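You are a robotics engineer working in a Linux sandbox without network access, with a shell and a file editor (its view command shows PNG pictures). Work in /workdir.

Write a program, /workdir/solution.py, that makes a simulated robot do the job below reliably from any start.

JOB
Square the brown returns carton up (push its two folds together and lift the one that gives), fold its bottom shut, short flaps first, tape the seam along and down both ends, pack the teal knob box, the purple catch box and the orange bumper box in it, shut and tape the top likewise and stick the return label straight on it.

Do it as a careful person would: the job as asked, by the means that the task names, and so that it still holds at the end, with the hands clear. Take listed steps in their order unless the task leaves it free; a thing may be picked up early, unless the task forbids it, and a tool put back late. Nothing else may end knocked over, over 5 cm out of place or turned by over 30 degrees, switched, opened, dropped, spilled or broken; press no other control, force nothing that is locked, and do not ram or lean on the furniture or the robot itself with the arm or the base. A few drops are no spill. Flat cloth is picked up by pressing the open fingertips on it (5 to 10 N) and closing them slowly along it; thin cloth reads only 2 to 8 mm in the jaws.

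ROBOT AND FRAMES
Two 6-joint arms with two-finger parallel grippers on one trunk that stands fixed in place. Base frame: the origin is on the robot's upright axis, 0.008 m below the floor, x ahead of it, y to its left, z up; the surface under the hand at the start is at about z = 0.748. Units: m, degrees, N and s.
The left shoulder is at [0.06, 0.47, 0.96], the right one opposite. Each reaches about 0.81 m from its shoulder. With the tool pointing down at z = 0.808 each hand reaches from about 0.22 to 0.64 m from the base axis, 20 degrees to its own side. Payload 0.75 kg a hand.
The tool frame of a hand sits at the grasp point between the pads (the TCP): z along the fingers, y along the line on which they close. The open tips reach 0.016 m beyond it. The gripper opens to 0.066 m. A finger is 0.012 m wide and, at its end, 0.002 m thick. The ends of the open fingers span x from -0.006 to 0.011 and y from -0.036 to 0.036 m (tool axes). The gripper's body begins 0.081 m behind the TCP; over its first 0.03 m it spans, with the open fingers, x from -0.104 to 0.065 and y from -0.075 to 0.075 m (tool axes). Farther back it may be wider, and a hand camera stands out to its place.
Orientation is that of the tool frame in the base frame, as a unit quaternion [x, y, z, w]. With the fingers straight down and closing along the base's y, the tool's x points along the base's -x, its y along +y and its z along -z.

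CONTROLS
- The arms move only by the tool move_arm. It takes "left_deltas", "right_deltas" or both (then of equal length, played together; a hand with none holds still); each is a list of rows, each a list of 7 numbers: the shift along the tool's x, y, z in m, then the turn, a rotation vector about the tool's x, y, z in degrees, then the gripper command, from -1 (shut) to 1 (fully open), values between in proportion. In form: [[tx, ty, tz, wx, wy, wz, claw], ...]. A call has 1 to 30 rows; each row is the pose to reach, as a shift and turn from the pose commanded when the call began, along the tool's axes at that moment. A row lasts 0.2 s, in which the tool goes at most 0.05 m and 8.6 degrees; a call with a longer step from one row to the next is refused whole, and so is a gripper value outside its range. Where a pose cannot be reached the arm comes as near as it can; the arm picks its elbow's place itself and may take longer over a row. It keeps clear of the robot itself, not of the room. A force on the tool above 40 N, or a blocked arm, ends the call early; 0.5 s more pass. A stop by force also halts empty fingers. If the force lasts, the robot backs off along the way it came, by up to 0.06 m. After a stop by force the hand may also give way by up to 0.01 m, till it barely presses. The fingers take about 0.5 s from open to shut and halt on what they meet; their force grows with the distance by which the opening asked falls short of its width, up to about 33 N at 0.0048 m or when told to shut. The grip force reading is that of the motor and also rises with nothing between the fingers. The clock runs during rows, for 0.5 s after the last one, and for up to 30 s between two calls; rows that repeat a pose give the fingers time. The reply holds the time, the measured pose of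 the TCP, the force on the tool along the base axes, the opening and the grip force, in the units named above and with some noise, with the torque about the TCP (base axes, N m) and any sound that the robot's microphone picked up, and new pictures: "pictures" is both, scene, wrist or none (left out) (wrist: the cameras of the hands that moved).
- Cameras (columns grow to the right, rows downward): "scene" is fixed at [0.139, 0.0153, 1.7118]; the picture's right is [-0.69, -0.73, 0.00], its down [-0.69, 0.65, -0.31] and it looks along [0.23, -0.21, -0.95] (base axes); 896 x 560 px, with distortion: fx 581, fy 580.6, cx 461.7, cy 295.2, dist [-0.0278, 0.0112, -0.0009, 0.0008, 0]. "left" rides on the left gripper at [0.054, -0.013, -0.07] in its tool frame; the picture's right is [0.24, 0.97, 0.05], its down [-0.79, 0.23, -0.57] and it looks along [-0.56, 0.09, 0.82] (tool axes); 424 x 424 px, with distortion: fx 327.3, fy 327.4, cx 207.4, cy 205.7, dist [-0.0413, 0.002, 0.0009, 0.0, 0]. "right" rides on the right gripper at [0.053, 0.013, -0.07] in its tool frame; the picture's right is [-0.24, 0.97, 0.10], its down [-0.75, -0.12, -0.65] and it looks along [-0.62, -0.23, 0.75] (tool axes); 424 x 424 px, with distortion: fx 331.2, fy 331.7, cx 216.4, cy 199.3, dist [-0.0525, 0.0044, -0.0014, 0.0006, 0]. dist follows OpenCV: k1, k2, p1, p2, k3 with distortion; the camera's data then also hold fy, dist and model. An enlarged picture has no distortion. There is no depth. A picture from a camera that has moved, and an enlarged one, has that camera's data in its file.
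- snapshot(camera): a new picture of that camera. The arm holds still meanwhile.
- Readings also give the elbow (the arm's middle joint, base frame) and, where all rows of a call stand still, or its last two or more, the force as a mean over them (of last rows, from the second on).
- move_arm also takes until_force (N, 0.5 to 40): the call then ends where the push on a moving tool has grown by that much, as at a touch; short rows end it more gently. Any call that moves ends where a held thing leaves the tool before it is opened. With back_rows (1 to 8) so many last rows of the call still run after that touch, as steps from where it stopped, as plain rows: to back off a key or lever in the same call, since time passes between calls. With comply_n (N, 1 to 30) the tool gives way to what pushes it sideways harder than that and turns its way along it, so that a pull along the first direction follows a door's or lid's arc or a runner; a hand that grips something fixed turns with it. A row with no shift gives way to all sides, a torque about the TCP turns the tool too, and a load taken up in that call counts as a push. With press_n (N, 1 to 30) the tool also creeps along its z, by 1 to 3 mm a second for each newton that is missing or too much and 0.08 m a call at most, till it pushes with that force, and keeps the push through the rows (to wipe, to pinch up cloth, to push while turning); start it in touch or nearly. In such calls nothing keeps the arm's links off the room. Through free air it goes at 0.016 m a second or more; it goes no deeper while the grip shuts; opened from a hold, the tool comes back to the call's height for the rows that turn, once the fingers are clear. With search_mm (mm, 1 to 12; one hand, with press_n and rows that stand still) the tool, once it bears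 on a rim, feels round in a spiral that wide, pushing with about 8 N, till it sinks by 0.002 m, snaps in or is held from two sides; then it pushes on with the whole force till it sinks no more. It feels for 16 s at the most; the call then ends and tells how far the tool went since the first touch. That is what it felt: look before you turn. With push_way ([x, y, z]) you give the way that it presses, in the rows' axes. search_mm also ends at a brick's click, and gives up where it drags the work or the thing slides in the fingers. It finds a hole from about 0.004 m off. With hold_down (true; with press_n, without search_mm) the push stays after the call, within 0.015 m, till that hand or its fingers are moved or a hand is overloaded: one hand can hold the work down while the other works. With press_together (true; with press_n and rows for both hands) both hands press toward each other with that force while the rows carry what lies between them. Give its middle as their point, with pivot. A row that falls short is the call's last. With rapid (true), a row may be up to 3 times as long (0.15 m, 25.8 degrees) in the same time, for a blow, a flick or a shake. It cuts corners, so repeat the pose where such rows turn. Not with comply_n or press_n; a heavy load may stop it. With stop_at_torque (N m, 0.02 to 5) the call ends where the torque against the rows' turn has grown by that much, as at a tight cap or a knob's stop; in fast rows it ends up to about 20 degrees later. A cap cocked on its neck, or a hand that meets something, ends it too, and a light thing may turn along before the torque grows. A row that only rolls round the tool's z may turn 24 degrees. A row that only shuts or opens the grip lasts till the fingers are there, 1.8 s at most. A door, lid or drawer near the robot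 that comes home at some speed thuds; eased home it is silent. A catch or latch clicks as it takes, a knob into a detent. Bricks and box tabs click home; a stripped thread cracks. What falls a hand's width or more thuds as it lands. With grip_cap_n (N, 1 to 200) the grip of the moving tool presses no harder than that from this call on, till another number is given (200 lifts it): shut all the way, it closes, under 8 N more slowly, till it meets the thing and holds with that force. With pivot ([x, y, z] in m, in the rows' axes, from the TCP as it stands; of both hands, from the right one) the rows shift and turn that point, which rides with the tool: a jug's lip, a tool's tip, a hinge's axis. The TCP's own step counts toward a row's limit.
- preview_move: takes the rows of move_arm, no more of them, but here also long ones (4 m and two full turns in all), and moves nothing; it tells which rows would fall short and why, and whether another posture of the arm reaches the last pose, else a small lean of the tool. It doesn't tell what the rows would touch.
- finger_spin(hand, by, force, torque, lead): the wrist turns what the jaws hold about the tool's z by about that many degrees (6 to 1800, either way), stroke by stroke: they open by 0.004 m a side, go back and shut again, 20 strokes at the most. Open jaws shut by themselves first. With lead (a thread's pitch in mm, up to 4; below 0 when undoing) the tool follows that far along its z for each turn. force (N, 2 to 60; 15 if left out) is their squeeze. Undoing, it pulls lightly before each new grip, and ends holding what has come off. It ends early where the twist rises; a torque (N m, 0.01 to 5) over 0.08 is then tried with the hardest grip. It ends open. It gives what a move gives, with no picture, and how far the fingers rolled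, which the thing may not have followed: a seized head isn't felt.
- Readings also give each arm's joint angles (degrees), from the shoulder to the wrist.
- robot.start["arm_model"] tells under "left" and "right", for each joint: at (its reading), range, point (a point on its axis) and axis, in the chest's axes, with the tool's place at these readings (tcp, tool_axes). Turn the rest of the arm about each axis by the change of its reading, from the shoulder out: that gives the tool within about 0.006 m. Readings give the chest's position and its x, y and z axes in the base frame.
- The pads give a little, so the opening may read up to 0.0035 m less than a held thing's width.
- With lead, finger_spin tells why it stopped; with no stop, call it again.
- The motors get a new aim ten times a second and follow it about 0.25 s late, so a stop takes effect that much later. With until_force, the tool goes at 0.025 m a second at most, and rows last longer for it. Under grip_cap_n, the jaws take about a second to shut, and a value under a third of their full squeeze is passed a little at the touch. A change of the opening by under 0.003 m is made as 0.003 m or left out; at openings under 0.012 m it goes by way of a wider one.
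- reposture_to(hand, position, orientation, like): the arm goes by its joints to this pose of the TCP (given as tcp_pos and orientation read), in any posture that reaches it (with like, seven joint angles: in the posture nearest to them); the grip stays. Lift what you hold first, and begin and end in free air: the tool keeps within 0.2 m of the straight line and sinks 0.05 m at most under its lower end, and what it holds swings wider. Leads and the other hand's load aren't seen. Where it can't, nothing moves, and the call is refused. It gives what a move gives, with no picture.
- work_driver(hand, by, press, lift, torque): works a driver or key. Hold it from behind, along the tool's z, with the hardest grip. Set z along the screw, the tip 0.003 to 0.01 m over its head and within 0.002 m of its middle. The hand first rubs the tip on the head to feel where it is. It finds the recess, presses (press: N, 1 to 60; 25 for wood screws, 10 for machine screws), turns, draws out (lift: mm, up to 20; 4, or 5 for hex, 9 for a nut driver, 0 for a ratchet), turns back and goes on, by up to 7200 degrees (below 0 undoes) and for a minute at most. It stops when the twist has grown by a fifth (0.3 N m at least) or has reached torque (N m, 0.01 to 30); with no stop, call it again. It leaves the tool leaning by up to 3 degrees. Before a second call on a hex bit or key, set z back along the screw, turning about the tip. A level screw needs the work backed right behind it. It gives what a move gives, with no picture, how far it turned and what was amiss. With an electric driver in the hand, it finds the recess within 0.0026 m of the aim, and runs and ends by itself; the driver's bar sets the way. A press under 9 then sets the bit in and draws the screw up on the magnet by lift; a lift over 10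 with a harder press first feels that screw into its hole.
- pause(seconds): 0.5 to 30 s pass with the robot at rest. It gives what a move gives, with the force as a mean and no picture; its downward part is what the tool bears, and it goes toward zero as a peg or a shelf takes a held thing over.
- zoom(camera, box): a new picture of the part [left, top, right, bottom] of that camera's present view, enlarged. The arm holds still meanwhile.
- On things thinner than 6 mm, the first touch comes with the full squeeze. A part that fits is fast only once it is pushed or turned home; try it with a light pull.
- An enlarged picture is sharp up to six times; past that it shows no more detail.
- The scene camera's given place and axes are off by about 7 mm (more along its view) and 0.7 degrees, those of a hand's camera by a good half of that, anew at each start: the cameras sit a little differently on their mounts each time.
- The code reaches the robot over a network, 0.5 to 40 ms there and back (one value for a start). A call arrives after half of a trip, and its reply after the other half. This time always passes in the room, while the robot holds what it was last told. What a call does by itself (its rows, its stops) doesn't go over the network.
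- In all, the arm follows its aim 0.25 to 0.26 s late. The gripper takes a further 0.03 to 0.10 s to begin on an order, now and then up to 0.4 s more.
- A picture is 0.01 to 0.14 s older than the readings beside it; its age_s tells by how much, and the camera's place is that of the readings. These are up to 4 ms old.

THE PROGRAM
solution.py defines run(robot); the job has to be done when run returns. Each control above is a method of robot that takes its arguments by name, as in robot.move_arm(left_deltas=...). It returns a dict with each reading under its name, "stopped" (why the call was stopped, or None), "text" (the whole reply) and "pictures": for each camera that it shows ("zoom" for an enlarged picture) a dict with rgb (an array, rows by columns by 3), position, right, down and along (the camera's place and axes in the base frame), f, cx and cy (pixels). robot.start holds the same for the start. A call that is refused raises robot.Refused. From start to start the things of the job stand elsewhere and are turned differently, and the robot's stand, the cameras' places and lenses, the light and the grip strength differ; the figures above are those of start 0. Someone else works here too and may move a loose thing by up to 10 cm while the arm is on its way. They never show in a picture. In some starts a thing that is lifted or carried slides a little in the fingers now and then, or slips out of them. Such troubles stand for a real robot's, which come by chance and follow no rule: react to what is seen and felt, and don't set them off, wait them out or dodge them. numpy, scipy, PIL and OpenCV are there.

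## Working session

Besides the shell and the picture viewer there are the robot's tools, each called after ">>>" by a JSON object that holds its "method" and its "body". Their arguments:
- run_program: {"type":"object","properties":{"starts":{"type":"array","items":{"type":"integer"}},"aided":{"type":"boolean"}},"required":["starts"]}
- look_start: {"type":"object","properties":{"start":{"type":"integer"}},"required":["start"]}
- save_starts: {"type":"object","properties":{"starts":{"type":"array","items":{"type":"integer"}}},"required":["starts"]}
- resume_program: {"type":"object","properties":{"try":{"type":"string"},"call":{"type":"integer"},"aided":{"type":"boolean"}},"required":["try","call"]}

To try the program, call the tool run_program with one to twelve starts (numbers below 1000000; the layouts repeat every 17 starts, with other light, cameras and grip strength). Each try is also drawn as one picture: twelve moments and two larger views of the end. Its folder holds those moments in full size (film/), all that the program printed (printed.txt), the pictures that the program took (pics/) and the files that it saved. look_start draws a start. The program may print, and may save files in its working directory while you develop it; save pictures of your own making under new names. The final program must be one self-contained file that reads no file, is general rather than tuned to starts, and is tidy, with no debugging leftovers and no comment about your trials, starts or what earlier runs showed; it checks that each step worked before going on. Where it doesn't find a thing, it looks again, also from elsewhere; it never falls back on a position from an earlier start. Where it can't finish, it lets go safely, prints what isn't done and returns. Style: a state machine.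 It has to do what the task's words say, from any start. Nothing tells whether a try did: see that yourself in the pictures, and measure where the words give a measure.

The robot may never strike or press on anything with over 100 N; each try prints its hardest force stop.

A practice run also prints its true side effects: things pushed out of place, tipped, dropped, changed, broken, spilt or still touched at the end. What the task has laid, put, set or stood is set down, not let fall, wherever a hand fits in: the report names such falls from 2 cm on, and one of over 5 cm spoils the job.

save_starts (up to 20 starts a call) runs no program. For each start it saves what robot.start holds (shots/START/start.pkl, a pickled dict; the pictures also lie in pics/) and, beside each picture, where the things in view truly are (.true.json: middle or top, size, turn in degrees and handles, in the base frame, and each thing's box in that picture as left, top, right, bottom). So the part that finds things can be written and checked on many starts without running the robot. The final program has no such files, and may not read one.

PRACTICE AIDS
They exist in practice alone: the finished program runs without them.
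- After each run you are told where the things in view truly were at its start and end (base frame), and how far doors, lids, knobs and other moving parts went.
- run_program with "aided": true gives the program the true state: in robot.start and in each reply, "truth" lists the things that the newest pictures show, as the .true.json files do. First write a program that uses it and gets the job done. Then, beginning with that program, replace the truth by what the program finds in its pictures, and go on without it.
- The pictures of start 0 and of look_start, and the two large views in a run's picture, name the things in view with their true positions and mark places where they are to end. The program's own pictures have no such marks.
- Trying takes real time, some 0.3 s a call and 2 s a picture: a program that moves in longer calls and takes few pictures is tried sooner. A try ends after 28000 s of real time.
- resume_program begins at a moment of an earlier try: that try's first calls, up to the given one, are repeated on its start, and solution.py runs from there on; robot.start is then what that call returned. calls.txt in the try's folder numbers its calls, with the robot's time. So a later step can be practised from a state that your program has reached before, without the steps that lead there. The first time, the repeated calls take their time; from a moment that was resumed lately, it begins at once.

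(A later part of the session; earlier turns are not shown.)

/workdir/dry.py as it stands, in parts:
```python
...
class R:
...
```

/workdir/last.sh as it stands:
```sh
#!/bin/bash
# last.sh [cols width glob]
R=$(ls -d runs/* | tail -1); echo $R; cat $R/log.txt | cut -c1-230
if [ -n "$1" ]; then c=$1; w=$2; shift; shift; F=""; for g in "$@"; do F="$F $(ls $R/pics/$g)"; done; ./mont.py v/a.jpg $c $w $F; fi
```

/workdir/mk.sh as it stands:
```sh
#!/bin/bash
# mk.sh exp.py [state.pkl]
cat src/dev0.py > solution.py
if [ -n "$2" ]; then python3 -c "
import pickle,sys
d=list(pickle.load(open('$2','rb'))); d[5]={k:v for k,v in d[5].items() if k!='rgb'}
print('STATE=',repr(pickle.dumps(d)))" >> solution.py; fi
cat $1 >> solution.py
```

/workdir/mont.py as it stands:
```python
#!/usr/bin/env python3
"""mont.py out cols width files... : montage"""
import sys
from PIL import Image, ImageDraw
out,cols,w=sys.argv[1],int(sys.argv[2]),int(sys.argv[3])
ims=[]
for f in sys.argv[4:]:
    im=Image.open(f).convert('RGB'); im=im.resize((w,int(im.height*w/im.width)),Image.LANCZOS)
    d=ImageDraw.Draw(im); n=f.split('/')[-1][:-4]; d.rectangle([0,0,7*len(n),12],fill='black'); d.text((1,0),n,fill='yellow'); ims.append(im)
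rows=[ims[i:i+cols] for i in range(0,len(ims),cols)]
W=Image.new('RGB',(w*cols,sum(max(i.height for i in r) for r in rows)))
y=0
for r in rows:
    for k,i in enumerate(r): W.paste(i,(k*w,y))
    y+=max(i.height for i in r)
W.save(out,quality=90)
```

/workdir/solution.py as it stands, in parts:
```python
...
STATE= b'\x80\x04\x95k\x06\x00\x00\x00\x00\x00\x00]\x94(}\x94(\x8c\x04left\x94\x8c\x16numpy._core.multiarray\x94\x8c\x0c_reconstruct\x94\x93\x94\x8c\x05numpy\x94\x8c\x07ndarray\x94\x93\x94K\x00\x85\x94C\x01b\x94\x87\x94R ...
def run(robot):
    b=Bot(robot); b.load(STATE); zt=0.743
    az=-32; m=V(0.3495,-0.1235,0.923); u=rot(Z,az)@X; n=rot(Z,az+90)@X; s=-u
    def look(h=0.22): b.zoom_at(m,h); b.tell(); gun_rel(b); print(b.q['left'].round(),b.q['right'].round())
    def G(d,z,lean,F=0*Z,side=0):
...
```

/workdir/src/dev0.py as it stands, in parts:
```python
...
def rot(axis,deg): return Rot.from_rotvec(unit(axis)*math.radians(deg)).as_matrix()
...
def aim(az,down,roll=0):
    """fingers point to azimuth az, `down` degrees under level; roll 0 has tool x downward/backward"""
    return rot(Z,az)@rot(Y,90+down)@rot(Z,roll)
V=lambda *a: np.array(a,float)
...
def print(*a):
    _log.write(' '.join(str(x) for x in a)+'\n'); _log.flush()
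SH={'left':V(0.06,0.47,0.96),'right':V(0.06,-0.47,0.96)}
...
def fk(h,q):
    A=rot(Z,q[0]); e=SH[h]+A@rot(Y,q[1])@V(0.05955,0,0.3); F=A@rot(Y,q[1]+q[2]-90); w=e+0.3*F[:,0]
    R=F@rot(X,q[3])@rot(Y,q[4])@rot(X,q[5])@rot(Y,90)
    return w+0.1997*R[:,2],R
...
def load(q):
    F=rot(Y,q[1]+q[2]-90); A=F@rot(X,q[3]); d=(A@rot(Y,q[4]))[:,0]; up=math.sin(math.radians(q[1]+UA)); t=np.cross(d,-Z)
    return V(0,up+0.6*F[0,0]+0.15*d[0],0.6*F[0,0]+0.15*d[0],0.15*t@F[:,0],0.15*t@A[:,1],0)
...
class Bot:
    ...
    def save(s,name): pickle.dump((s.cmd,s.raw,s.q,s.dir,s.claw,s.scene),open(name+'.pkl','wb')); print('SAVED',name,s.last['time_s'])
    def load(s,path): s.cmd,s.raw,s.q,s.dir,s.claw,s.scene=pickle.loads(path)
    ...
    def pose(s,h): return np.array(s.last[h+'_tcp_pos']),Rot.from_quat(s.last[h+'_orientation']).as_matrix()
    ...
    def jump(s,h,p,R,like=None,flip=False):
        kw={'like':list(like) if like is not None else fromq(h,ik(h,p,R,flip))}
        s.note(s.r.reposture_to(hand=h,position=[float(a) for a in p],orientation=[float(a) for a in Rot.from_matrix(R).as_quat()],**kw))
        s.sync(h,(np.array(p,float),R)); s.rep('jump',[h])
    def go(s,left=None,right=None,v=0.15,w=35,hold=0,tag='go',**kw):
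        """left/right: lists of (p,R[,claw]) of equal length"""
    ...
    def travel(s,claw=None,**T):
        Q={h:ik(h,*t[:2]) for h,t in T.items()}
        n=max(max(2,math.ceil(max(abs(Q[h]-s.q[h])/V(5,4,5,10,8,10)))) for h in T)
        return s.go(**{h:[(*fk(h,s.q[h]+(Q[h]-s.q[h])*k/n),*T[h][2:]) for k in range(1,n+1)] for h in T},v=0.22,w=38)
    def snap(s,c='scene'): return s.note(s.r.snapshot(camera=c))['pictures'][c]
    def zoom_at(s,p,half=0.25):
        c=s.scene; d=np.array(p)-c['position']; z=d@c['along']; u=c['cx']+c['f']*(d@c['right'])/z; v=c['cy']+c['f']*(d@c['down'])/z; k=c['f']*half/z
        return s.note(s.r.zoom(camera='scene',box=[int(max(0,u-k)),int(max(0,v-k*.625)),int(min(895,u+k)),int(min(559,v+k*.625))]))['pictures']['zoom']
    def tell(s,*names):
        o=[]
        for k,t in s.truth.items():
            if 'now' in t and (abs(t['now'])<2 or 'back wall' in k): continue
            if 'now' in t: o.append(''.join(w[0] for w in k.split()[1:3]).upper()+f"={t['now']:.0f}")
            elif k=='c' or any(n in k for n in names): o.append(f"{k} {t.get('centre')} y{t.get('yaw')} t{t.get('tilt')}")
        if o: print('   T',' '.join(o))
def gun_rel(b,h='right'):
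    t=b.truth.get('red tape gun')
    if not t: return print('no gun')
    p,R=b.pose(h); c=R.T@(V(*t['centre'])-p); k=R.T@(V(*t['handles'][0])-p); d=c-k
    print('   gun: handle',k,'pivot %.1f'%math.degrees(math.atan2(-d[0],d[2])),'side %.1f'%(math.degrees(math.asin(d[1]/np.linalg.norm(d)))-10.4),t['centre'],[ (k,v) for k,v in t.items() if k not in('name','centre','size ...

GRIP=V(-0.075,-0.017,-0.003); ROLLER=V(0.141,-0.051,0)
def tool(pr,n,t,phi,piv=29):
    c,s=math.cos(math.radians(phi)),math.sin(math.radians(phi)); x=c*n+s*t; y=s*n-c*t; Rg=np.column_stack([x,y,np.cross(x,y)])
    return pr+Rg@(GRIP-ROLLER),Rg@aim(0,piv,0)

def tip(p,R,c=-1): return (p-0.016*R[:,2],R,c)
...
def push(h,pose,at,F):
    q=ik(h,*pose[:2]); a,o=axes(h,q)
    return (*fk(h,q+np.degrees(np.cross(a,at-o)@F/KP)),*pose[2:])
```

View /workdir/v/a.jpg

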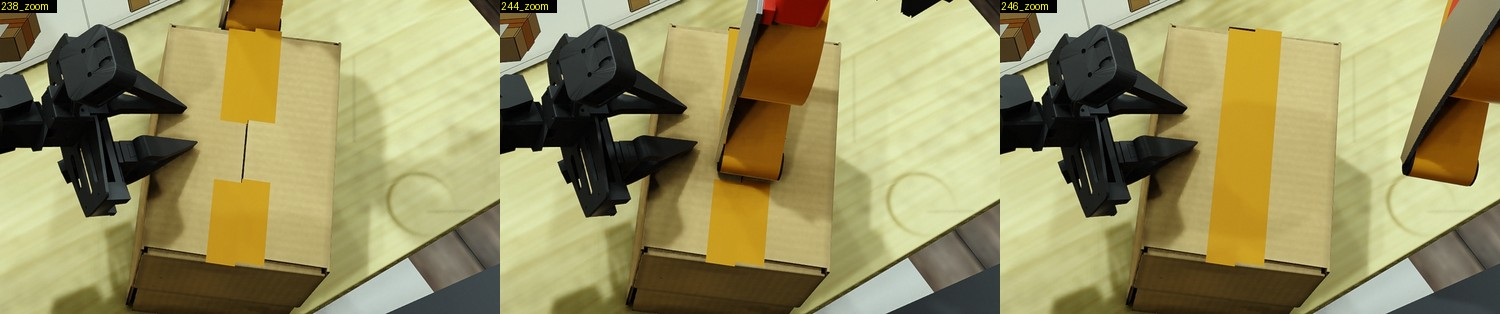

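```bash
cd /workdir
cat > exp/e26.py <<'EOF'
def run(robot):
    b=Bot(robot); b.load(STATE); zt=0.743
    az=-32; m=V(0.3495,-0.1235,0.923); u=rot(Z,az)@X; n=rot(Z,az+90)@X; s=-u
    def look(h=0.15): b.zoom_at(m+0.1*s,h); b.tell(); gun_rel(b); print(b.q['left'].round(),b.q['right'].round())
    def G(d,z,lean,F=0*Z,side=0):
        at=m+d*u+z*Z+side*n; return push('right',tool(at,-Z,s,-lean,26.4),at,F)
    b.quiet=True
    b.travel(right=G(-0.05,0.08,35,side=-0.1)); b.go(right=G(-0.06,0.03,45),hold=1); look(); b.quiet=False
    b.go(right=G(-0.06,0.012,45,-4*Z),v=0.04,hold=1); b.go(right=G(-0.105,0.012,58,-4*Z),v=0.04); look()
    b.go(right=[G(-0.115,0.016,58),G(-0.135,0.01,58),G(-0.135,-0.012,58)],v=0.04,hold=1); look(); b.save('s0')
    for F in (2,3,4,6):
        print('F',F); b.go(right=G(-0.1255,-0.012,58,F*u),v=0.04,hold=3)
        if 'heard' in b.last: break
    for z in (-0.03,-0.045,-0.06,-0.08):
        b.go(right=G(-0.1255,z,58,(F+0.5)*u),v=0.03,hold=1)
    look()
    b.go(right=G(-0.15,-0.08,58)); look(); b.go(right=G(-0.15,-0.04,45,side=-0.1)); look(); b.save('s1')
EOF
./mk.sh exp/e26.py runs/040_start2/s1.pkl && ./dry.py; grep '^\[' /tmp/dry/log.txt
```

```text
dry ok 37 s
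[-45.  40.  80. -82.  49. 109.] [  93.   17.   69.  -51.   93. -160.]
[-45.  40.  80. -82.  49. 109.] [ 103.   33.   60.  -60.  101. -154.]
[-45.  40.  80. -82.  49. 109.] [ 105.   38.   54.  -60.  104. -155.]
[-45.  40.  80. -82.  49. 109.] [ 101.   39.   66.  -59.   99. -146.]
[-45.  40.  80. -82.  49. 109.] [ 106.   43.   58.  -58.  100. -146.]
[-45.  40.  80. -82.  49. 109.] [ 111.   15.   84.  -48.   97. -138.]
```

```bash
cd /workdir && python3 - <<'EOF'
s=open('exp/e26.py').read()
s=s.replace("    b.travel(right=G(-0.05","    b.travel(right=fk('right',V(-10,-25,85,0,95,150))); b.travel(right=fk('right',V(-10,-25,85,0,95,-165)))\n    b.travel(right=G(-0.05")
open('exp/e26.py','w').write(s)
EOF
./mk.sh exp/e26.py runs/040_start2/s1.pkl && ./dry.py
```

```text
dry ok 44 s
```

>>> {"method": "resume_program", "body": {"try": "runs/040_start2", "call": 192, "aided": true}}

```text
start 2: the program ran to its end; ended at 450 s after 25 calls; force stops 0; side effects: w carton back bottom is still touched; w tape gun is still touched; picture: runs/041_start2/film.png
truly, at the start (base frame, m): brown returns carton middle [0.443, 0.002, 0.745], turned -88.0 degrees; teal knob box middle [0.247, 0.131, 0.761], turned -127.0 degrees; brown returns carton inside top [0.398, 0.0, 0.822], turned -88.0 degrees; purple catch box middle [0.381, 0.179, 0.76], turned -142.0 degrees; orange bumper box middle [0.232, 0.265, 0.758], turned 21.0 degrees; return label middle [0.503, 0.23, 0.818], turned -66.0 degrees; door panel middle [0.395, 0.372, 0.758], turned 7.0 degrees; brown returns carton back bottom flap middle [0.359, -0.151, 0.754], turned to 0.0 degrees (shut 90.0, open 0.0); label feeder middle [0.527, 0.24, 0.781], turned -66.0 degrees; press-in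 hinge middle [0.521, 0.408, 0.779], turned -41.0 degrees; brown returns carton front bottom flap middle [0.354, -0.001, 0.745], turned to 0.0 degrees (shut 90.0, open 0.0); brown returns carton back wall middle [0.448, -0.148, 0.754], turned to 178.0 degrees (shut 90.0, open 0.0); brown returns carton left bottom flap middle [0.357, 0.034, 0.752], turned to 0.0 degrees (shut 90.0, open 0.0); door panel middle [0.252, 0.357, 0.758], turned 10.0 degrees; plain stile middle [0.342, 0.469, 0.753], turned -172.0 degrees; brown returns carton left wall middle [0.441, 0.037, 0.752], turned to 2.0 degrees (shut 90.0, open 0.0)
truly, at the end (base frame, m): brown returns carton middle [0.312, -0.191, 0.869], turned -32.0 degrees; teal knob box middle [0.247, 0.131, 0.761], turned -127.0 degrees; brown returns carton inside top [0.353, -0.126, 0.914], turned -32.0 degrees; purple catch box middle [0.344, 0.28, 0.76], turned -180.0 degrees; orange bumper box middle [0.232, 0.265, 0.758], turned 21.0 degrees; return label middle [0.503, 0.23, 0.818], turned -66.0 degrees; brown returns carton back bottom flap middle [0.369, -0.091, 0.92], turned to 90.4 degrees (shut 90.0, open 0.0); brown returns carton back wall middle [0.39, -0.058, 0.87], turned to 88.6 degrees (shut 90.0, open 0.0); brown returns carton left bottom flap middle [0.289, -0.086, 0.915], turned to 92.5 degrees (shut 90.0, open 0.0); red tape gun middle [0.116, -0.09, 1.019], turned -28.0 degrees; brown returns carton right bottom flap middle [0.413, -0.164, 0.915], turned to 91.8 degrees (shut 90.0, open 0.0); brown returns carton front bottom flap middle [0.332, -0.159, 0.92], turned to 90.2 degrees (shut 90.0, open 0.0); brown returns carton left wall middle [0.256, -0.066, 0.869], turned to 91.4 degrees (shut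 90.0, open 0.0); brown returns carton right wall middle [0.446, -0.183, 0.869], turned to 91.4 degrees (shut 90.0, open 0.0); brown returns carton back top flap middle [0.39, -0.058, 0.781], turned to -0.2 degrees (shut 90.0, open 0.0); brown returns carton left top flap middle [0.256, -0.066, 0.785], turned to -0.0 degrees (shut 90.0, open 0.0)
truly, parts that move: brown returns carton back bottom flap turns from 90 (shut) to 0 (open) degrees: 0 at the start, 0 to 90.4 on the way, 90.4 at the end; brown returns carton front bottom flap turns from 90 (shut) to 0 (open) degrees: 0 at the start, 0 to 90.4 on the way, 90.2 at the end; brown returns carton back wall turns from 90 (shut) to 0 (open) degrees: 178 at the start, 88.6 to 178 on the way, 88.6 at the end; brown returns carton left bottom flap turns from 90 (shut) to 0 (open) degrees: 0 at the start, 0 to 92.5 on the way, 92.5 at the end; brown returns carton left wall turns from 90 (shut) to 0 (open) degrees: 2 at the start, 2 to 91.4 on the way, 91.4 at the end; brown returns carton right bottom flap turns from 90 (shut) to 0 (open) degrees: 91.8 at the start, 91.8 to 91.8 on the way, 91.8 at the end; brown returns carton right wall turns from 90 (shut) to 0 (open) degrees: 91.4 at the start, 91.4 to 91.4 on the way, 91.4 at the end; brown returns carton back top flap turns from 90 (shut) to 0 (open) degrees: -0.5 at the start, -0.5 to -0.2 on the way, -0.2 at the end
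```

```bash
cd /workdir && ./last.sh 3 500 '*zoom.png' | grep -v '^\[\|   T'; tail -3 $(ls -d runs/*|tail -1)/calls.txt
```

```text
runs/041_start2
   gun: handle [ 0.009  0.003 -0.02 ] pivot 25.6 side -0.0 [0.243, -0.055, 1.093] [] []
430.4 go r p[ 0.187 -0.021  1.108] e[-3 -1  2] r0.8 F[-1  2  3] w22
   !! {'heard': 'rip'}
433.5 go r p[0.116 0.024 1.077] e[-4  0  4] r1.3 F[  4 -14  -7] w22
   gun: handle [ 0.009  0.003 -0.02 ] pivot 25.4 side -0.1 [0.177, -0.013, 1.053] [] []
435.9 go r p[0.094 0.041 1.057] e[-3  2  3] r1.0 F[-1  1 -1] w22
   gun: handle [ 0.01   0.004 -0.02 ] pivot 25.5 side -0.3 [0.155, 0.004, 1.036] [] []
SAVED s0 435.9
F 2
437.6 go r p[0.107 0.032 1.057] e[-9  2  2] r1.8 F[-7 20 -3] w22
F 3
438.9 go r p[0.11  0.03  1.057] e[-11   1   2] r2.0 F[-5 14 -4] w22
F 4
440.3 go r p[0.114 0.028 1.056] e[-13   1   1] r2.2 F[-7 19 -3] w22
F 6
441.8 go r p[0.115 0.027 1.056] e[-22   3   0] r3.2 F[-10  20  -4] w23
   !! {'heard': 'snap, rip'}
443.3 go r p[0.116 0.026 1.042] e[-23   4   4] r3.7 F[-6  6  0] w23
   !! {'heard': 'rip'}
444.7 go r p[0.116 0.026 1.026] e[-24   4   3] r3.7 F[-6  4  0] w23
   !! {'heard': 'rip'}
446.0 go r p[0.117 0.027 1.011] e[-23   5   3] r3.8 F[-6  5  0] w23
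447.5 go r p[0.117 0.027 0.992] e[-23   5   4] r3.6 F[-6  3 -1] w23
   gun: handle [ 0.009  0.006 -0.02 ] pivot 24.7 side -5.6 [0.176, -0.011, 0.965] [] []
448.7 go r p[0.08  0.044 0.99 ] e[-4 -2  3] r1.5 F[  3 -14  -4] w22
   gun: handle [ 0.009  0.006 -0.019] pivot 24.9 side -5.3 [0.14, 0.009, 0.962] [] []
450.2 go r p[ 0.061 -0.06   1.062] e[ 0 -2  2] r1.2 F[-4 11 -2] w22
   !! {'heard': 'snap'}
   gun: handle [ 0.01   0.007 -0.018] pivot 24.7 side -5.9 [0.116, -0.09, 1.019] [] []
SAVED s1 450.2
215 448.7 s zoom
216 450.2 s move_arm
217 450.2 s zoom
```

View /workdir/v/a.jpg

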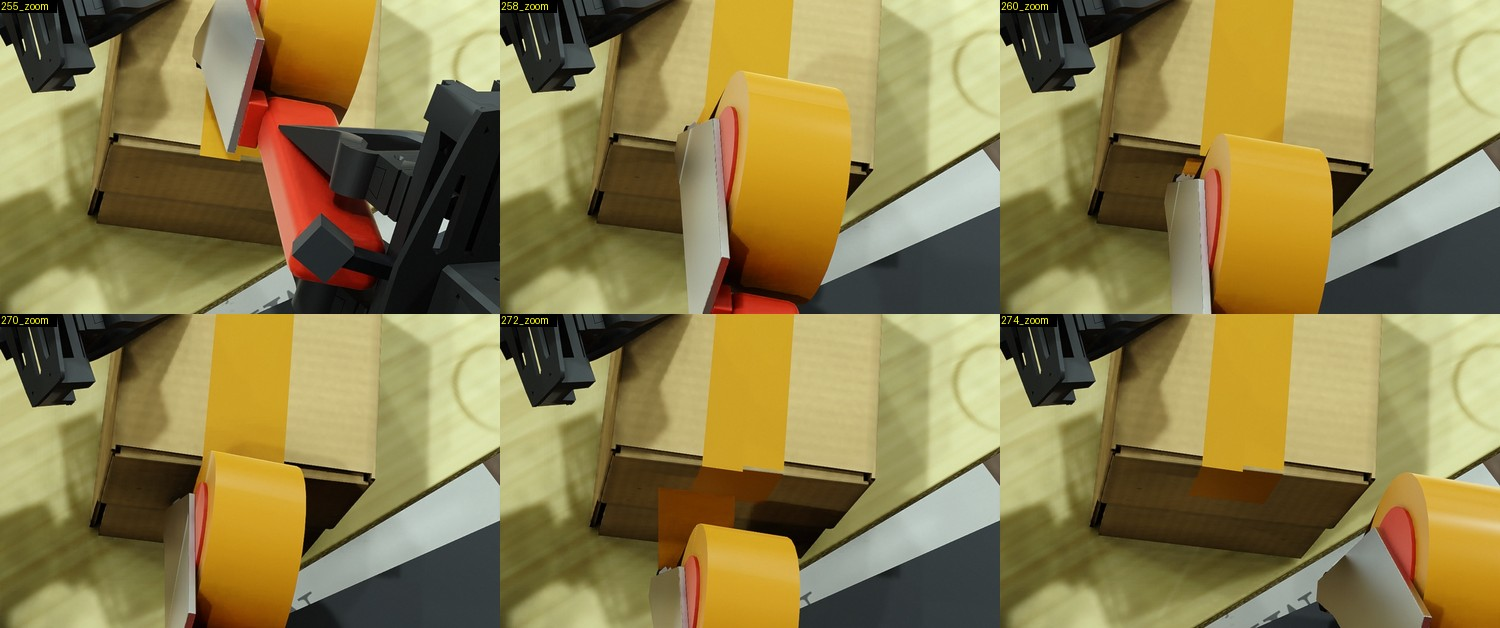

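```bash
cd /workdir
cat > exp/e27.py <<'EOF'
def run(robot):
    b=Bot(robot); b.load(STATE); zt=0.743; b.quiet=True
    G=V(0.47,-0.429,0.772); R=aim(14,55,0); p=G+rot(Z,14)@GRIP
    b.go(left=(b.cmd['left'][0]+0.08*Z,None),right=(b.cmd['right'][0]+0.1*Z-0.1*Y,None))
    b.travel(right=(p+0.25*Z,R)); b.go(right=(p,R),v=0.07,hold=2); b.go(right=(None,None,0.4),hold=2); b.go(right=(p-0.1*R[:,2],R))
    L=V(0.503,0.23,0.818); a=rot(Z,24)@X; c=rot(Z,114)@X; g=L-0.046*a+0.026*c; RL=aim(24-45,15,90)
    def look():
        b.zoom_at(L,0.15); print(b.truth.get('return label'),b.q['left'].round())
    look(); b.travel(left=tip(g-0.06*RL[:,2]+0.1*Z,RL,-0.2)); b.quiet=False
    b.go(left=tip(g-0.04*RL[:,2],RL,-0.2),hold=1,pictures='wrist'); b.save('s0')
    b.go(left=tip(g,RL,-0.2),v=0.04,hold=1,pictures='wrist'); b.go(left=(None,None,-1),hold=2,pictures='wrist'); look()
    b.go(left=tip(g+0.02*Z-0.005*a,RL),v=0.03,hold=1,pictures='wrist'); look()
    b.go(left=tip(g+0.08*Z-0.02*a,RL),v=0.04,hold=1,pictures='wrist'); look(); b.save('s1')
EOF
./mk.sh exp/e27.py runs/041_start2/s1.pkl && ./dry.py; grep '^None\|^{' /tmp/dry/log.txt
```

```text
WARN call 6 right [ -12.   -9.  156.   86.   14. -107.] 26
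dry ok 34 s
None [-45.  34.  75. -73.  51.  95.]
None [-39.  35. 139. 161.  69. -88.]
None [-40.  30. 141. 160.  66. -87.]
None [-43.  15. 144. 153.  56. -80.]
```

>>> {"method": "resume_program", "body": {"try": "runs/041_start2", "call": 216, "aided": true}}

```text
start 2: the program crashed; ended at 475 s after 9 calls; force stops 1, the hardest at 42 N; side effects: w carton back bottom is still touched; picture: runs/042_start2/film.png
truly, at the start (base frame, m): brown returns carton middle [0.443, 0.002, 0.745], turned -88.0 degrees; teal knob box middle [0.247, 0.131, 0.761], turned -127.0 degrees; brown returns carton inside top [0.398, 0.0, 0.822], turned -88.0 degrees; purple catch box middle [0.381, 0.179, 0.76], turned -142.0 degrees; orange bumper box middle [0.232, 0.265, 0.758], turned 21.0 degrees; return label middle [0.503, 0.23, 0.818], turned -66.0 degrees; door panel middle [0.395, 0.372, 0.758], turned 7.0 degrees; brown returns carton back bottom flap middle [0.359, -0.151, 0.754], turned to 0.0 degrees (shut 90.0, open 0.0); label feeder middle [0.527, 0.24, 0.781], turned -66.0 degrees; press-in hinge middle [0.521, 0.408, 0.779], turned -41.0 degrees; brown returns carton front bottom flap middle [0.354, -0.001, 0.745], turned to 0.0 degrees (shut 90.0, open 0.0); brown returns carton back wall middle [0.448, -0.148, 0.754], turned to 178.0 degrees (shut 90.0, open 0.0); brown returns carton left bottom flap middle [0.357, 0.034, 0.752], turned to 0.0 degrees (shut 90.0, open 0.0); door panel middle [0.252, 0.357, 0.758], turned 10.0 degrees; plain stile middle [0.342, 0.469, 0.753], turned -172.0 degrees; brown returns carton left wall middle [0.441, 0.037, 0.752], turned to 2.0 degrees (shut 90.0, open 0.0)
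truly, at the end (base frame, m): brown returns carton middle [0.423, 0.002, 0.93], turned -30.0 degrees; teal knob box middle [0.247, 0.131, 0.761], turned -127.0 degrees; brown returns carton inside top [0.467, 0.079, 0.921], turned -30.0 degrees; purple catch box middle [0.344, 0.28, 0.76], turned -180.0 degrees; orange bumper box middle [0.232, 0.265, 0.758], turned 21.0 degrees; return label middle [0.503, 0.23, 0.818], turned -66.0 degrees; brown returns carton left bottom flap middle [0.403, 0.118, 0.921], turned to 92.4 degrees (shut 90.0, open 0.0); brown returns carton left wall middle [0.356, 0.113, 0.885], turned to 91.4 degrees (shut 90.0, open 0.0); brown returns carton back bottom flap middle [0.481, 0.111, 0.903], turned to 90.4 degrees (shut 90.0, open 0.0); brown returns carton front bottom flap middle [0.454, 0.055, 0.948], turned to 90.2 degrees (shut 90.0, open 0.0); brown returns carton back wall middle [0.482, 0.112, 0.839], turned to 88.6 degrees (shut 90.0, open 0.0); brown returns carton right bottom flap middle [0.529, 0.043, 0.922], turned to 91.7 degrees (shut 90.0, open 0.0); brown returns carton left top flap middle [0.33, 0.07, 0.816], turned to -1.7 degrees (shut 90.0, open 0.0); red tape gun middle [0.469, -0.42, 0.772], turned 15.0 degrees; brown returns carton front top flap middle [0.398, -0.04, 0.856], turned to 5.0 degrees (shut 90.0, open 0.0); brown returns carton right wall middle [0.55, 0.001, 0.885], turned to 91.4 degrees (shut 90.0, open 0.0)
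truly, parts that move: brown returns carton back bottom flap turns from 90 (shut) to 0 (open) degrees: 0 at the start, 0 to 90.4 on the way, 90.4 at the end; brown returns carton front bottom flap turns from 90 (shut) to 0 (open) degrees: 0 at the start, 0 to 90.3 on the way, 90.2 at the end; brown returns carton back wall turns from 90 (shut) to 0 (open) degrees: 178 at the start, 88.6 to 178 on the way, 88.6 at the end; brown returns carton left bottom flap turns from 90 (shut) to 0 (open) degrees: 0 at the start, 0 to 92.5 on the way, 92.4 at the end; brown returns carton left wall turns from 90 (shut) to 0 (open) degrees: 2 at the start, 2 to 91.4 on the way, 91.4 at the end; brown returns carton right bottom flap turns from 90 (shut) to 0 (open) degrees: 91.8 at the start, 91.7 to 91.8 on the way, 91.7 at the end; brown returns carton right wall turns from 90 (shut) to 0 (open) degrees: 91.4 at the start, 91.4 to 91.4 on the way, 91.4 at the end; brown returns carton back top flap turns from 90 (shut) to 0 (open) degrees: -0.4 at the start, -0.4 to 9.4 on the way, 8.7 at the end
Traceback (most recent call last):
  File "solution.py", line 167, in run
    b.go(left=tip(g-0.04*RL[:,2],RL,-0.2),hold=1,pictures='wrist'); b.save('s0')
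    ~~~~^^^^^^^^^^^^^^^^^^^^^^^^^^^^^^^^^^^^^^^^^^^^^^^^^^^^^^^^^^
  File "solution.py", line 110, in go
    if any('out of reach' in k for k in r): raise RuntimeError('short')
                                            ^^^^^^^^^^^^^^^^^^^^^^^^^^^
RuntimeError: short
```

```bash
cd /workdir && ./last.sh 4 380 '*zoom.png' '*left.png'; tail -12 $(ls -d runs/*|tail -1)/calls.txt
```

```text
runs/042_start2
{'name': 'return label', 'centre': [0.503, 0.23, 0.818], 'size': [0.076, 0.114, 0.0], 'yaw': -66.0, 'tilt': 0, 'foot_top_z': [0.818, 0.819]} [-45.  34.  75. -73.  51.  95.]
   !! {'stopped': 'stopped in row 11 (left hand): the force on the tool passed its limit at 42 N (the readings are from after the stop); the commanded pose is now the measured one', 'stopped in row 11 (left hand)': 'the force on t
475.2 go l p[0.41  0.136 0.941] e[  10 -118  108] r39.0 F[ 3  0 20] w23
   !! {'left hand out of reach, approached as far as the arm can': "row 6 (row 6: the arm can't take that pose from this posture; short by 0.009 m and 2.0 degrees)"}
214 448.7 s move_arm
215 448.7 s zoom
216 450.2 s move_arm
217 451.7 s move_arm
218 458.3 s move_arm
219 462.4 s move_arm
220 466.9 s move_arm
221 469.1 s move_arm
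222 470.5 s move_arm
223 470.5 s zoom
224 473.2 s move_arm
225 475.2 s move_arm
```

View /workdir/v/a.jpg

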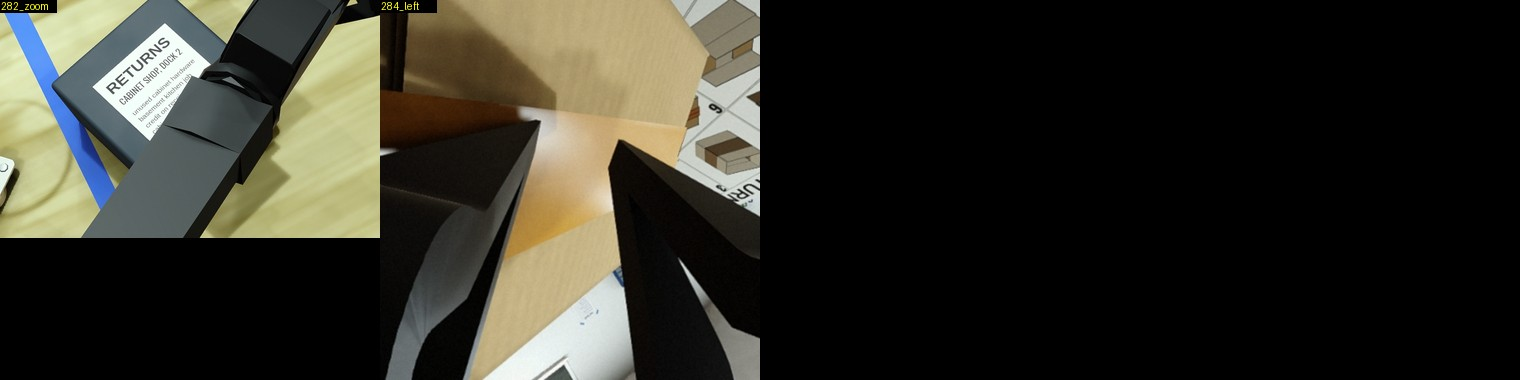

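```bash
cd /workdir && cat > exp/e27.py <<'EOF'
def run(robot):
    b=Bot(robot); b.scene=b.snap(); zt=0.743; b.quiet=True
    for h in SH: b.jump(h,*b.pose(h))
    L=V(0.503,0.23,0.818); a=rot(Z,24)@X; c=rot(Z,114)@X; g=L-0.046*a+0.026*c; RL=aim(24-50,25,90)
    def look():
        b.zoom_at(L,0.15); print(b.truth.get('return label'),b.q['left'].round())
    b.travel(left=fk('left',V(-45,-10,90,-73,51,95))); b.travel(left=fk('left',V(-40,-10,100,150,40,-80)))
    b.travel(left=tip(g-0.06*RL[:,2]+0.1*Z,RL,-0.2)); b.quiet=False
    b.go(left=tip(g-0.03*V(*RL[:2,2],0),RL,-0.2),hold=1,pictures='wrist'); b.save('s0')
    b.go(left=tip(g,RL,-0.2),v=0.04,hold=1,pictures='wrist'); b.go(left=(None,None,-1),hold=2,pictures='wrist'); look()
    b.go(left=tip(g+0.02*Z-0.005*a,RL),v=0.03,hold=1,pictures='wrist'); look()
    b.go(left=tip(g+0.08*Z-0.02*a,RL),v=0.04,hold=1,pictures='wrist'); look(); b.save('s1')
EOF
./mk.sh exp/e27.py && ./dry.py; grep '^None\|^{' /tmp/dry/log.txt
```

```text
dry ok 28 s
None [-35.  27. 139. 170.  51. -87.]
None [-36.  22. 140. 168.  48. -86.]
None [-39.   8. 142. 160.  36. -79.]
```

>>> {"method": "resume_program", "body": {"try": "runs/042_start2", "call": 222, "aided": true}}

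```text
start 2: the program ran to its end; ended at 494 s after 14 calls; force stops 0; side effects: w return label is still touched; picture: runs/043_start2/film.png
truly, at the start (base frame, m): brown returns carton middle [0.443, 0.002, 0.745], turned -88.0 degrees; teal knob box middle [0.247, 0.131, 0.761], turned -127.0 degrees; brown returns carton inside top [0.398, 0.0, 0.822], turned -88.0 degrees; purple catch box middle [0.381, 0.179, 0.76], turned -142.0 degrees; orange bumper box middle [0.232, 0.265, 0.758], turned 21.0 degrees; return label middle [0.503, 0.23, 0.818], turned -66.0 degrees; door panel middle [0.395, 0.372, 0.758], turned 7.0 degrees; brown returns carton back bottom flap middle [0.359, -0.151, 0.754], turned to 0.0 degrees (shut 90.0, open 0.0); label feeder middle [0.527, 0.24, 0.781], turned -66.0 degrees; press-in hinge middle [0.521, 0.408, 0.779], turned -41.0 degrees; brown returns carton front bottom flap middle [0.354, -0.001, 0.745], turned to 0.0 degrees (shut 90.0, open 0.0); brown returns carton back wall middle [0.448, -0.148, 0.754], turned to 178.0 degrees (shut 90.0, open 0.0); brown returns carton left bottom flap middle [0.357, 0.034, 0.752], turned to 0.0 degrees (shut 90.0, open 0.0); door panel middle [0.252, 0.357, 0.758], turned 10.0 degrees; plain stile middle [0.342, 0.469, 0.753], turned -172.0 degrees; brown returns carton left wall middle [0.441, 0.037, 0.752], turned to 2.0 degrees (shut 90.0, open 0.0)
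truly, at the end (base frame, m): brown returns carton middle [0.365, -0.132, 0.869], turned -30.0 degrees; teal knob box middle [0.247, 0.131, 0.761], turned -127.0 degrees; brown returns carton inside top [0.404, -0.066, 0.914], turned -30.0 degrees; purple catch box middle [0.344, 0.28, 0.76], turned -180.0 degrees; orange bumper box middle [0.232, 0.265, 0.758], turned 21.0 degrees; return label middle [0.476, 0.228, 0.873], turned -71.0 degrees; label feeder middle [0.527, 0.24, 0.781], turned -66.0 degrees; red tape gun middle [0.469, -0.42, 0.772], turned 15.0 degrees; door panel middle [0.395, 0.372, 0.758], turned 7.0 degrees; brown returns carton back wall middle [0.439, 0.003, 0.87], turned to 88.6 degrees (shut 90.0, open 0.0); press-in hinge middle [0.521, 0.408, 0.779], turned -41.0 degrees; brown returns carton back bottom flap middle [0.42, -0.03, 0.92], turned to 90.4 degrees (shut 90.0, open 0.0); brown returns carton back top flap middle [0.439, 0.003, 0.781], turned to -0.2 degrees (shut 90.0, open 0.0); door panel middle [0.252, 0.357, 0.758], turned 10.0 degrees; brown returns carton left wall middle [0.305, -0.009, 0.87], turned to 91.4 degrees (shut 90.0, open 0.0); brown returns carton left bottom flap middle [0.339, -0.027, 0.915], turned to 92.4 degrees (shut 90.0, open 0.0)
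truly, parts that move: brown returns carton back bottom flap turns from 90 (shut) to 0 (open) degrees: 0 at the start, 0 to 90.4 on the way, 90.4 at the end; brown returns carton front bottom flap turns from 90 (shut) to 0 (open) degrees: 0 at the start, 0 to 90.2 on the way, 90.2 at the end; brown returns carton back wall turns from 90 (shut) to 0 (open) degrees: 178 at the start, 88.6 to 178 on the way, 88.6 at the end; brown returns carton left bottom flap turns from 90 (shut) to 0 (open) degrees: 0 at the start, 0 to 92.5 on the way, 92.4 at the end; brown returns carton left wall turns from 90 (shut) to 0 (open) degrees: 2 at the start, 2 to 91.4 on the way, 91.4 at the end; brown returns carton right bottom flap turns from 90 (shut) to 0 (open) degrees: 91.8 at the start, 91.7 to 91.8 on the way, 91.7 at the end; brown returns carton right wall turns from 90 (shut) to 0 (open) degrees: 91.4 at the start, 91.4 to 91.4 on the way, 91.4 at the end; brown returns carton back top flap turns from 90 (shut) to 0 (open) degrees: -0.2 at the start, -0.2 to -0.2 on the way, -0.2 at the end
```

```bash
cd /workdir && ./last.sh 4 380 '*zoom.png' '*left.png'; tail -10 $(ls -d runs/*|tail -1)/calls.txt
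```

```text
runs/043_start2
487.6 go l p[0.412 0.254 0.824] e[-1  0 -1] r0.1 F[-4  0  6] w26
SAVED s0 487.6
489.1 go l p[0.437 0.241 0.823] e[-1  0 -2] r0.2 F[-6  2  4] w26
490.4 go l p[0.438 0.241 0.828] e[ 1 -1  3] r1.5 F[-9  6 10] w0
{'name': 'return label', 'centre': [0.504, 0.23, 0.826], 'size': [0.076, 0.114, 0.0], 'yaw': -64.0, 'tilt': 0, 'foot_top_z': [0.818, 0.834]} [-35.  27. 139. 170.  51. -87.]
492.0 go l p[0.432 0.241 0.845] e[-1  2  0] r0.3 F[ 3 -3 -9] w0
{'name': 'return label', 'centre': [0.498, 0.231, 0.835], 'size': [0.076, 0.114, 0.0], 'yaw': -66.0, 'tilt': 14, 'foot_top_z': [0.818, 0.851]} [-36.  22. 140. 168.  48. -86.]
494.4 go l p[0.419 0.233 0.904] e[0 0 0] r0.4 F[ 6 -3 -7] w0
{'name': 'return label', 'centre': [0.476, 0.228, 0.873], 'size': [0.076, 0.114, 0.0], 'yaw': -71.0, 'tilt': 39, 'foot_top_z': [0.835, 0.911]} [-39.   8. 142. 160.  36. -79.]
SAVED s1 494.4
227 481.3 s move_arm
228 485.9 s move_arm
229 487.6 s move_arm
230 489.1 s move_arm
231 490.4 s move_arm
232 490.5 s zoom
233 492.0 s move_arm
234 492.0 s zoom
235 494.4 s move_arm
236 494.4 s zoom
```

View /workdir/v/a.jpg

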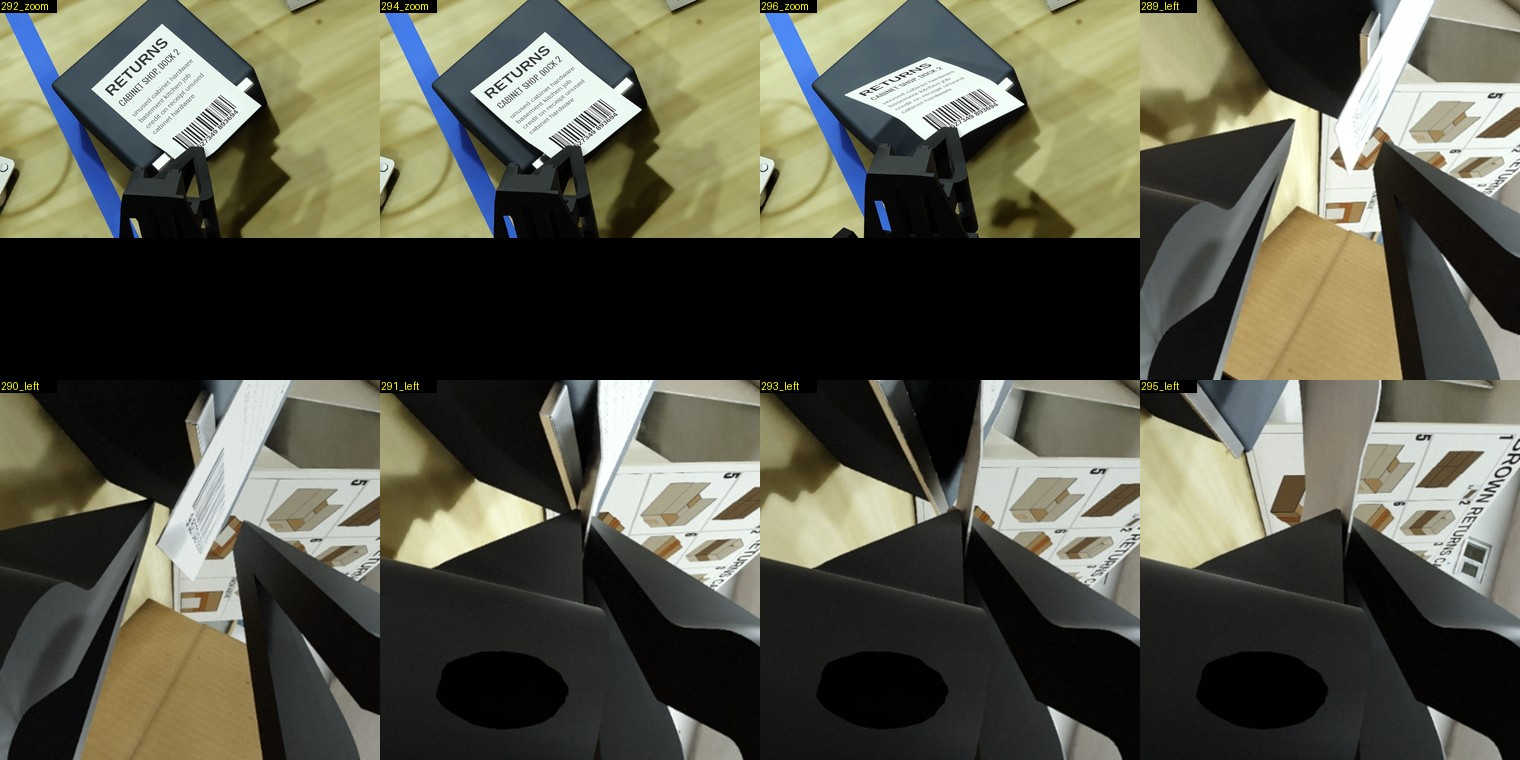

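```bash
cd /workdir
cat > exp/e28.py <<'EOF'
def run(robot):
    b=Bot(robot); b.load(STATE); b.quiet=True
    az=-30; m=V(0.402,-0.0645,0.923); u=rot(Z,az)@X; n=rot(Z,az+90)@X
    g=m-0.046*u+0.051*n; RL=aim(az-50,0,90)
    def look():
        b.zoom_at(m,0.18); print(b.truth.get('return label'),b.q['left'].round()); b.tell()
    p,R=b.cmd['left']
    b.go(left=[(p+0.13*Z,R),tip(g+0.1*Z,RL)],hold=2,pictures='wrist'); look(); b.quiet=False
    for z in (0.05,0.035,0.022):
        b.go(left=tip(g+z*Z,RL),v=0.04,hold=2,pictures='wrist'); look()
    RR=aim(az+110,50,0); P=lambda d,z: tip(m+d*u+0.025*n+z*Z,RR,-0.5)
    b.go(right=(b.cmd['right'][0]+0.2*Z,None)); b.go(right=P(0.04,0.05)); b.save('s0')
    b.go(right=P(0.04,-0.008),v=0.04,hold=2); look()
    b.go(left=(None,None,-0.5),hold=2,pictures='wrist'); b.go(left=tip(g+0.022*Z+0.04*n,RL,-0.5),v=0.03,hold=1,pictures='wrist'); look()
    b.go(left=tip(g+0.08*Z+0.12*n,RL,-0.5),right=(P(0.04,0.08)[0]-0.1*n,RR)); look(); b.save('s1')
EOF
./mk.sh exp/e28.py runs/043_start2/s1.pkl && ./dry.py; grep '^None\|^{' /tmp/dry/log.txt
```

```text
Traceback (most recent call last):
  File "/workdir/./dry.py", line 33, in <module>
    r=R(); G['run'](r); print('dry ok',round(r.t),'s')
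           ~~~~~~~~^^^
  File "/workdir/solution.py", line 165, in run
    b.go(left=[(p+0.13*Z,R),tip(g+0.1*Z,RL)],hold=2,pictures='wrist'); look(); b.quiet=False
    ~~~~^^^^^^^^^^^^^^^^^^^^^^^^^^^^^^^^^^^^^^^^^^^^^^^^^^^^^^^^^^^^^
  File "/workdir/solution.py", line 101, in go
    p0,R0=s.raw[h]; part=[(*s.comp(h,p,R),c) for p,R,c in rows[h][a:a+30]]; s.raw[h]=part[-1][:2]
                            ~~~~~~^^^^^^^
  File "/workdir/solution.py", line 53, in comp
    if (q<LO).any() or (q>HI).any(): raise RuntimeError(f'LIMIT {h} {q}')
                                     ^^^^^^^^^^^^^^^^^^^^^^^^^^^^^^^^^^^^
RuntimeError: LIMIT left [-39.225  -8.526 132.196 177.762  14.063 -90.218]
```

>>> {"method": "resume_program", "body": {"try": "runs/043_start2", "call": 235, "aided": true}}

```text
start 2: the program crashed; ended at 494 s after 0 calls; force stops 0; side effects: w return label is still touched; picture: runs/044_start2/film.png
truly, at the start (base frame, m): brown returns carton middle [0.443, 0.002, 0.745], turned -88.0 degrees; teal knob box middle [0.247, 0.131, 0.761], turned -127.0 degrees; brown returns carton inside top [0.398, 0.0, 0.822], turned -88.0 degrees; purple catch box middle [0.381, 0.179, 0.76], turned -142.0 degrees; orange bumper box middle [0.232, 0.265, 0.758], turned 21.0 degrees; return label middle [0.503, 0.23, 0.818], turned -66.0 degrees; door panel middle [0.395, 0.372, 0.758], turned 7.0 degrees; brown returns carton back bottom flap middle [0.359, -0.151, 0.754], turned to 0.0 degrees (shut 90.0, open 0.0); label feeder middle [0.527, 0.24, 0.781], turned -66.0 degrees; press-in hinge middle [0.521, 0.408, 0.779], turned -41.0 degrees; brown returns carton front bottom flap middle [0.354, -0.001, 0.745], turned to 0.0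 degrees (shut 90.0, open 0.0); brown returns carton back wall middle [0.448, -0.148, 0.754], turned to 178.0 degrees (shut 90.0, open 0.0); brown returns carton left bottom flap middle [0.357, 0.034, 0.752], turned to 0.0 degrees (shut 90.0, open 0.0); door panel middle [0.252, 0.357, 0.758], turned 10.0 degrees; plain stile middle [0.342, 0.469, 0.753], turned -172.0 degrees; brown returns carton left wall middle [0.441, 0.037, 0.752], turned to 2.0 degrees (shut 90.0, open 0.0)
truly, at the end (base frame, m): brown returns carton middle [0.365, -0.132, 0.869], turned -30.0 degrees; teal knob box middle [0.247, 0.131, 0.761], turned -127.0 degrees; brown returns carton inside top [0.404, -0.066, 0.914], turned -30.0 degrees; purple catch box middle [0.344, 0.28, 0.76], turned -180.0 degrees; orange bumper box middle [0.232, 0.265, 0.758], turned 21.0 degrees; return label middle [0.476, 0.228, 0.873], turned -71.0 degrees; label feeder middle [0.527, 0.24, 0.781], turned -66.0 degrees; red tape gun middle [0.469, -0.42, 0.772], turned 15.0 degrees; door panel middle [0.395, 0.372, 0.758], turned 7.0 degrees; brown returns carton back wall middle [0.439, 0.003, 0.87], turned to 88.6 degrees (shut 90.0, open 0.0); press-in hinge middle [0.521, 0.408, 0.779], turned -41.0 degrees; brown returns carton back bottom flap middle [0.42, -0.03, 0.92], turned to 90.4 degrees (shut 90.0, open 0.0); brown returns carton back top flap middle [0.439, 0.003, 0.781], turned to -0.2 degrees (shut 90.0, open 0.0); door panel middle [0.252, 0.357, 0.758], turned 10.0 degrees; brown returns carton left wall middle [0.305, -0.009, 0.87], turned to 91.4 degrees (shut 90.0, open 0.0); brown returns carton left bottom flap middle [0.339, -0.027, 0.915], turned to 92.4 degrees (shut 90.0, open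 0.0)
truly, parts that move: brown returns carton back bottom flap turns from 90 (shut) to 0 (open) degrees: 0 at the start, 0 to 90.4 on the way, 90.4 at the end; brown returns carton front bottom flap turns from 90 (shut) to 0 (open) degrees: 0 at the start, 0 to 90.2 on the way, 90.2 at the end; brown returns carton back wall turns from 90 (shut) to 0 (open) degrees: 178 at the start, 88.6 to 178 on the way, 88.6 at the end; brown returns carton left bottom flap turns from 90 (shut) to 0 (open) degrees: 0 at the start, 0 to 92.4 on the way, 92.4 at the end; brown returns carton left wall turns from 90 (shut) to 0 (open) degrees: 2 at the start, 2 to 91.4 on the way, 91.4 at the end; brown returns carton right bottom flap turns from 90 (shut) to 0 (open) degrees: 91.7 at the start, 91.7 to 91.7 on the way, 91.7 at the end; brown returns carton right wall turns from 90 (shut) to 0 (open) degrees: 91.4 at the start, 91.4 to 91.4 on the way, 91.4 at the end; brown returns carton left top flap turns from 90 (shut) to 0 (open) degrees: -0 at the start, -0 to -0 on the way, -0 at the end
Traceback (most recent call last):
  File "solution.py", line 165, in run
    b.go(left=[(p+0.13*Z,R),tip(g+0.1*Z,RL)],hold=2,pictures='wrist'); look(); b.quiet=False
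    ~~~~^^^^^^^^^^^^^^^^^^^^^^^^^^^^^^^^^^^^^^^^^^^^^^^^^^^^^^^^^^^^^
  File "solution.py", line 101, in go
    p0,R0=s.raw[h]; part=[(*s.comp(h,p,R),c) for p,R,c in rows[h][a:a+30]]; s.raw[h]=part[-1][:2]
                            ~~~~~~^^^^^^^
  File "solution.py", line 53, in comp
    if (q<LO).any() or (q>HI).any(): raise RuntimeError(f'LIMIT {h} {q}')
                                     ^^^^^^^^^^^^^^^^^^^^^^^^^^^^^^^^^^^^
RuntimeError: LIMIT left [-39.225  -8.526 132.196 177.762  14.063 -90.218]
```

```bash
cd /workdir && ./last.sh 4 380 '*zoom.png' '*left.png'; tail -10 $(ls -d runs/*|tail -1)/calls.txt
```

```text
runs/044_start2
226 475.0 s move_arm
227 481.3 s move_arm
228 485.9 s move_arm
229 487.6 s move_arm
230 489.1 s move_arm
231 490.4 s move_arm
232 490.5 s zoom
233 492.0 s move_arm
234 492.0 s zoom
235 494.4 s move_armls: cannot access 'runs/044_start2/pics/*zoom.png': No such file or directory
```

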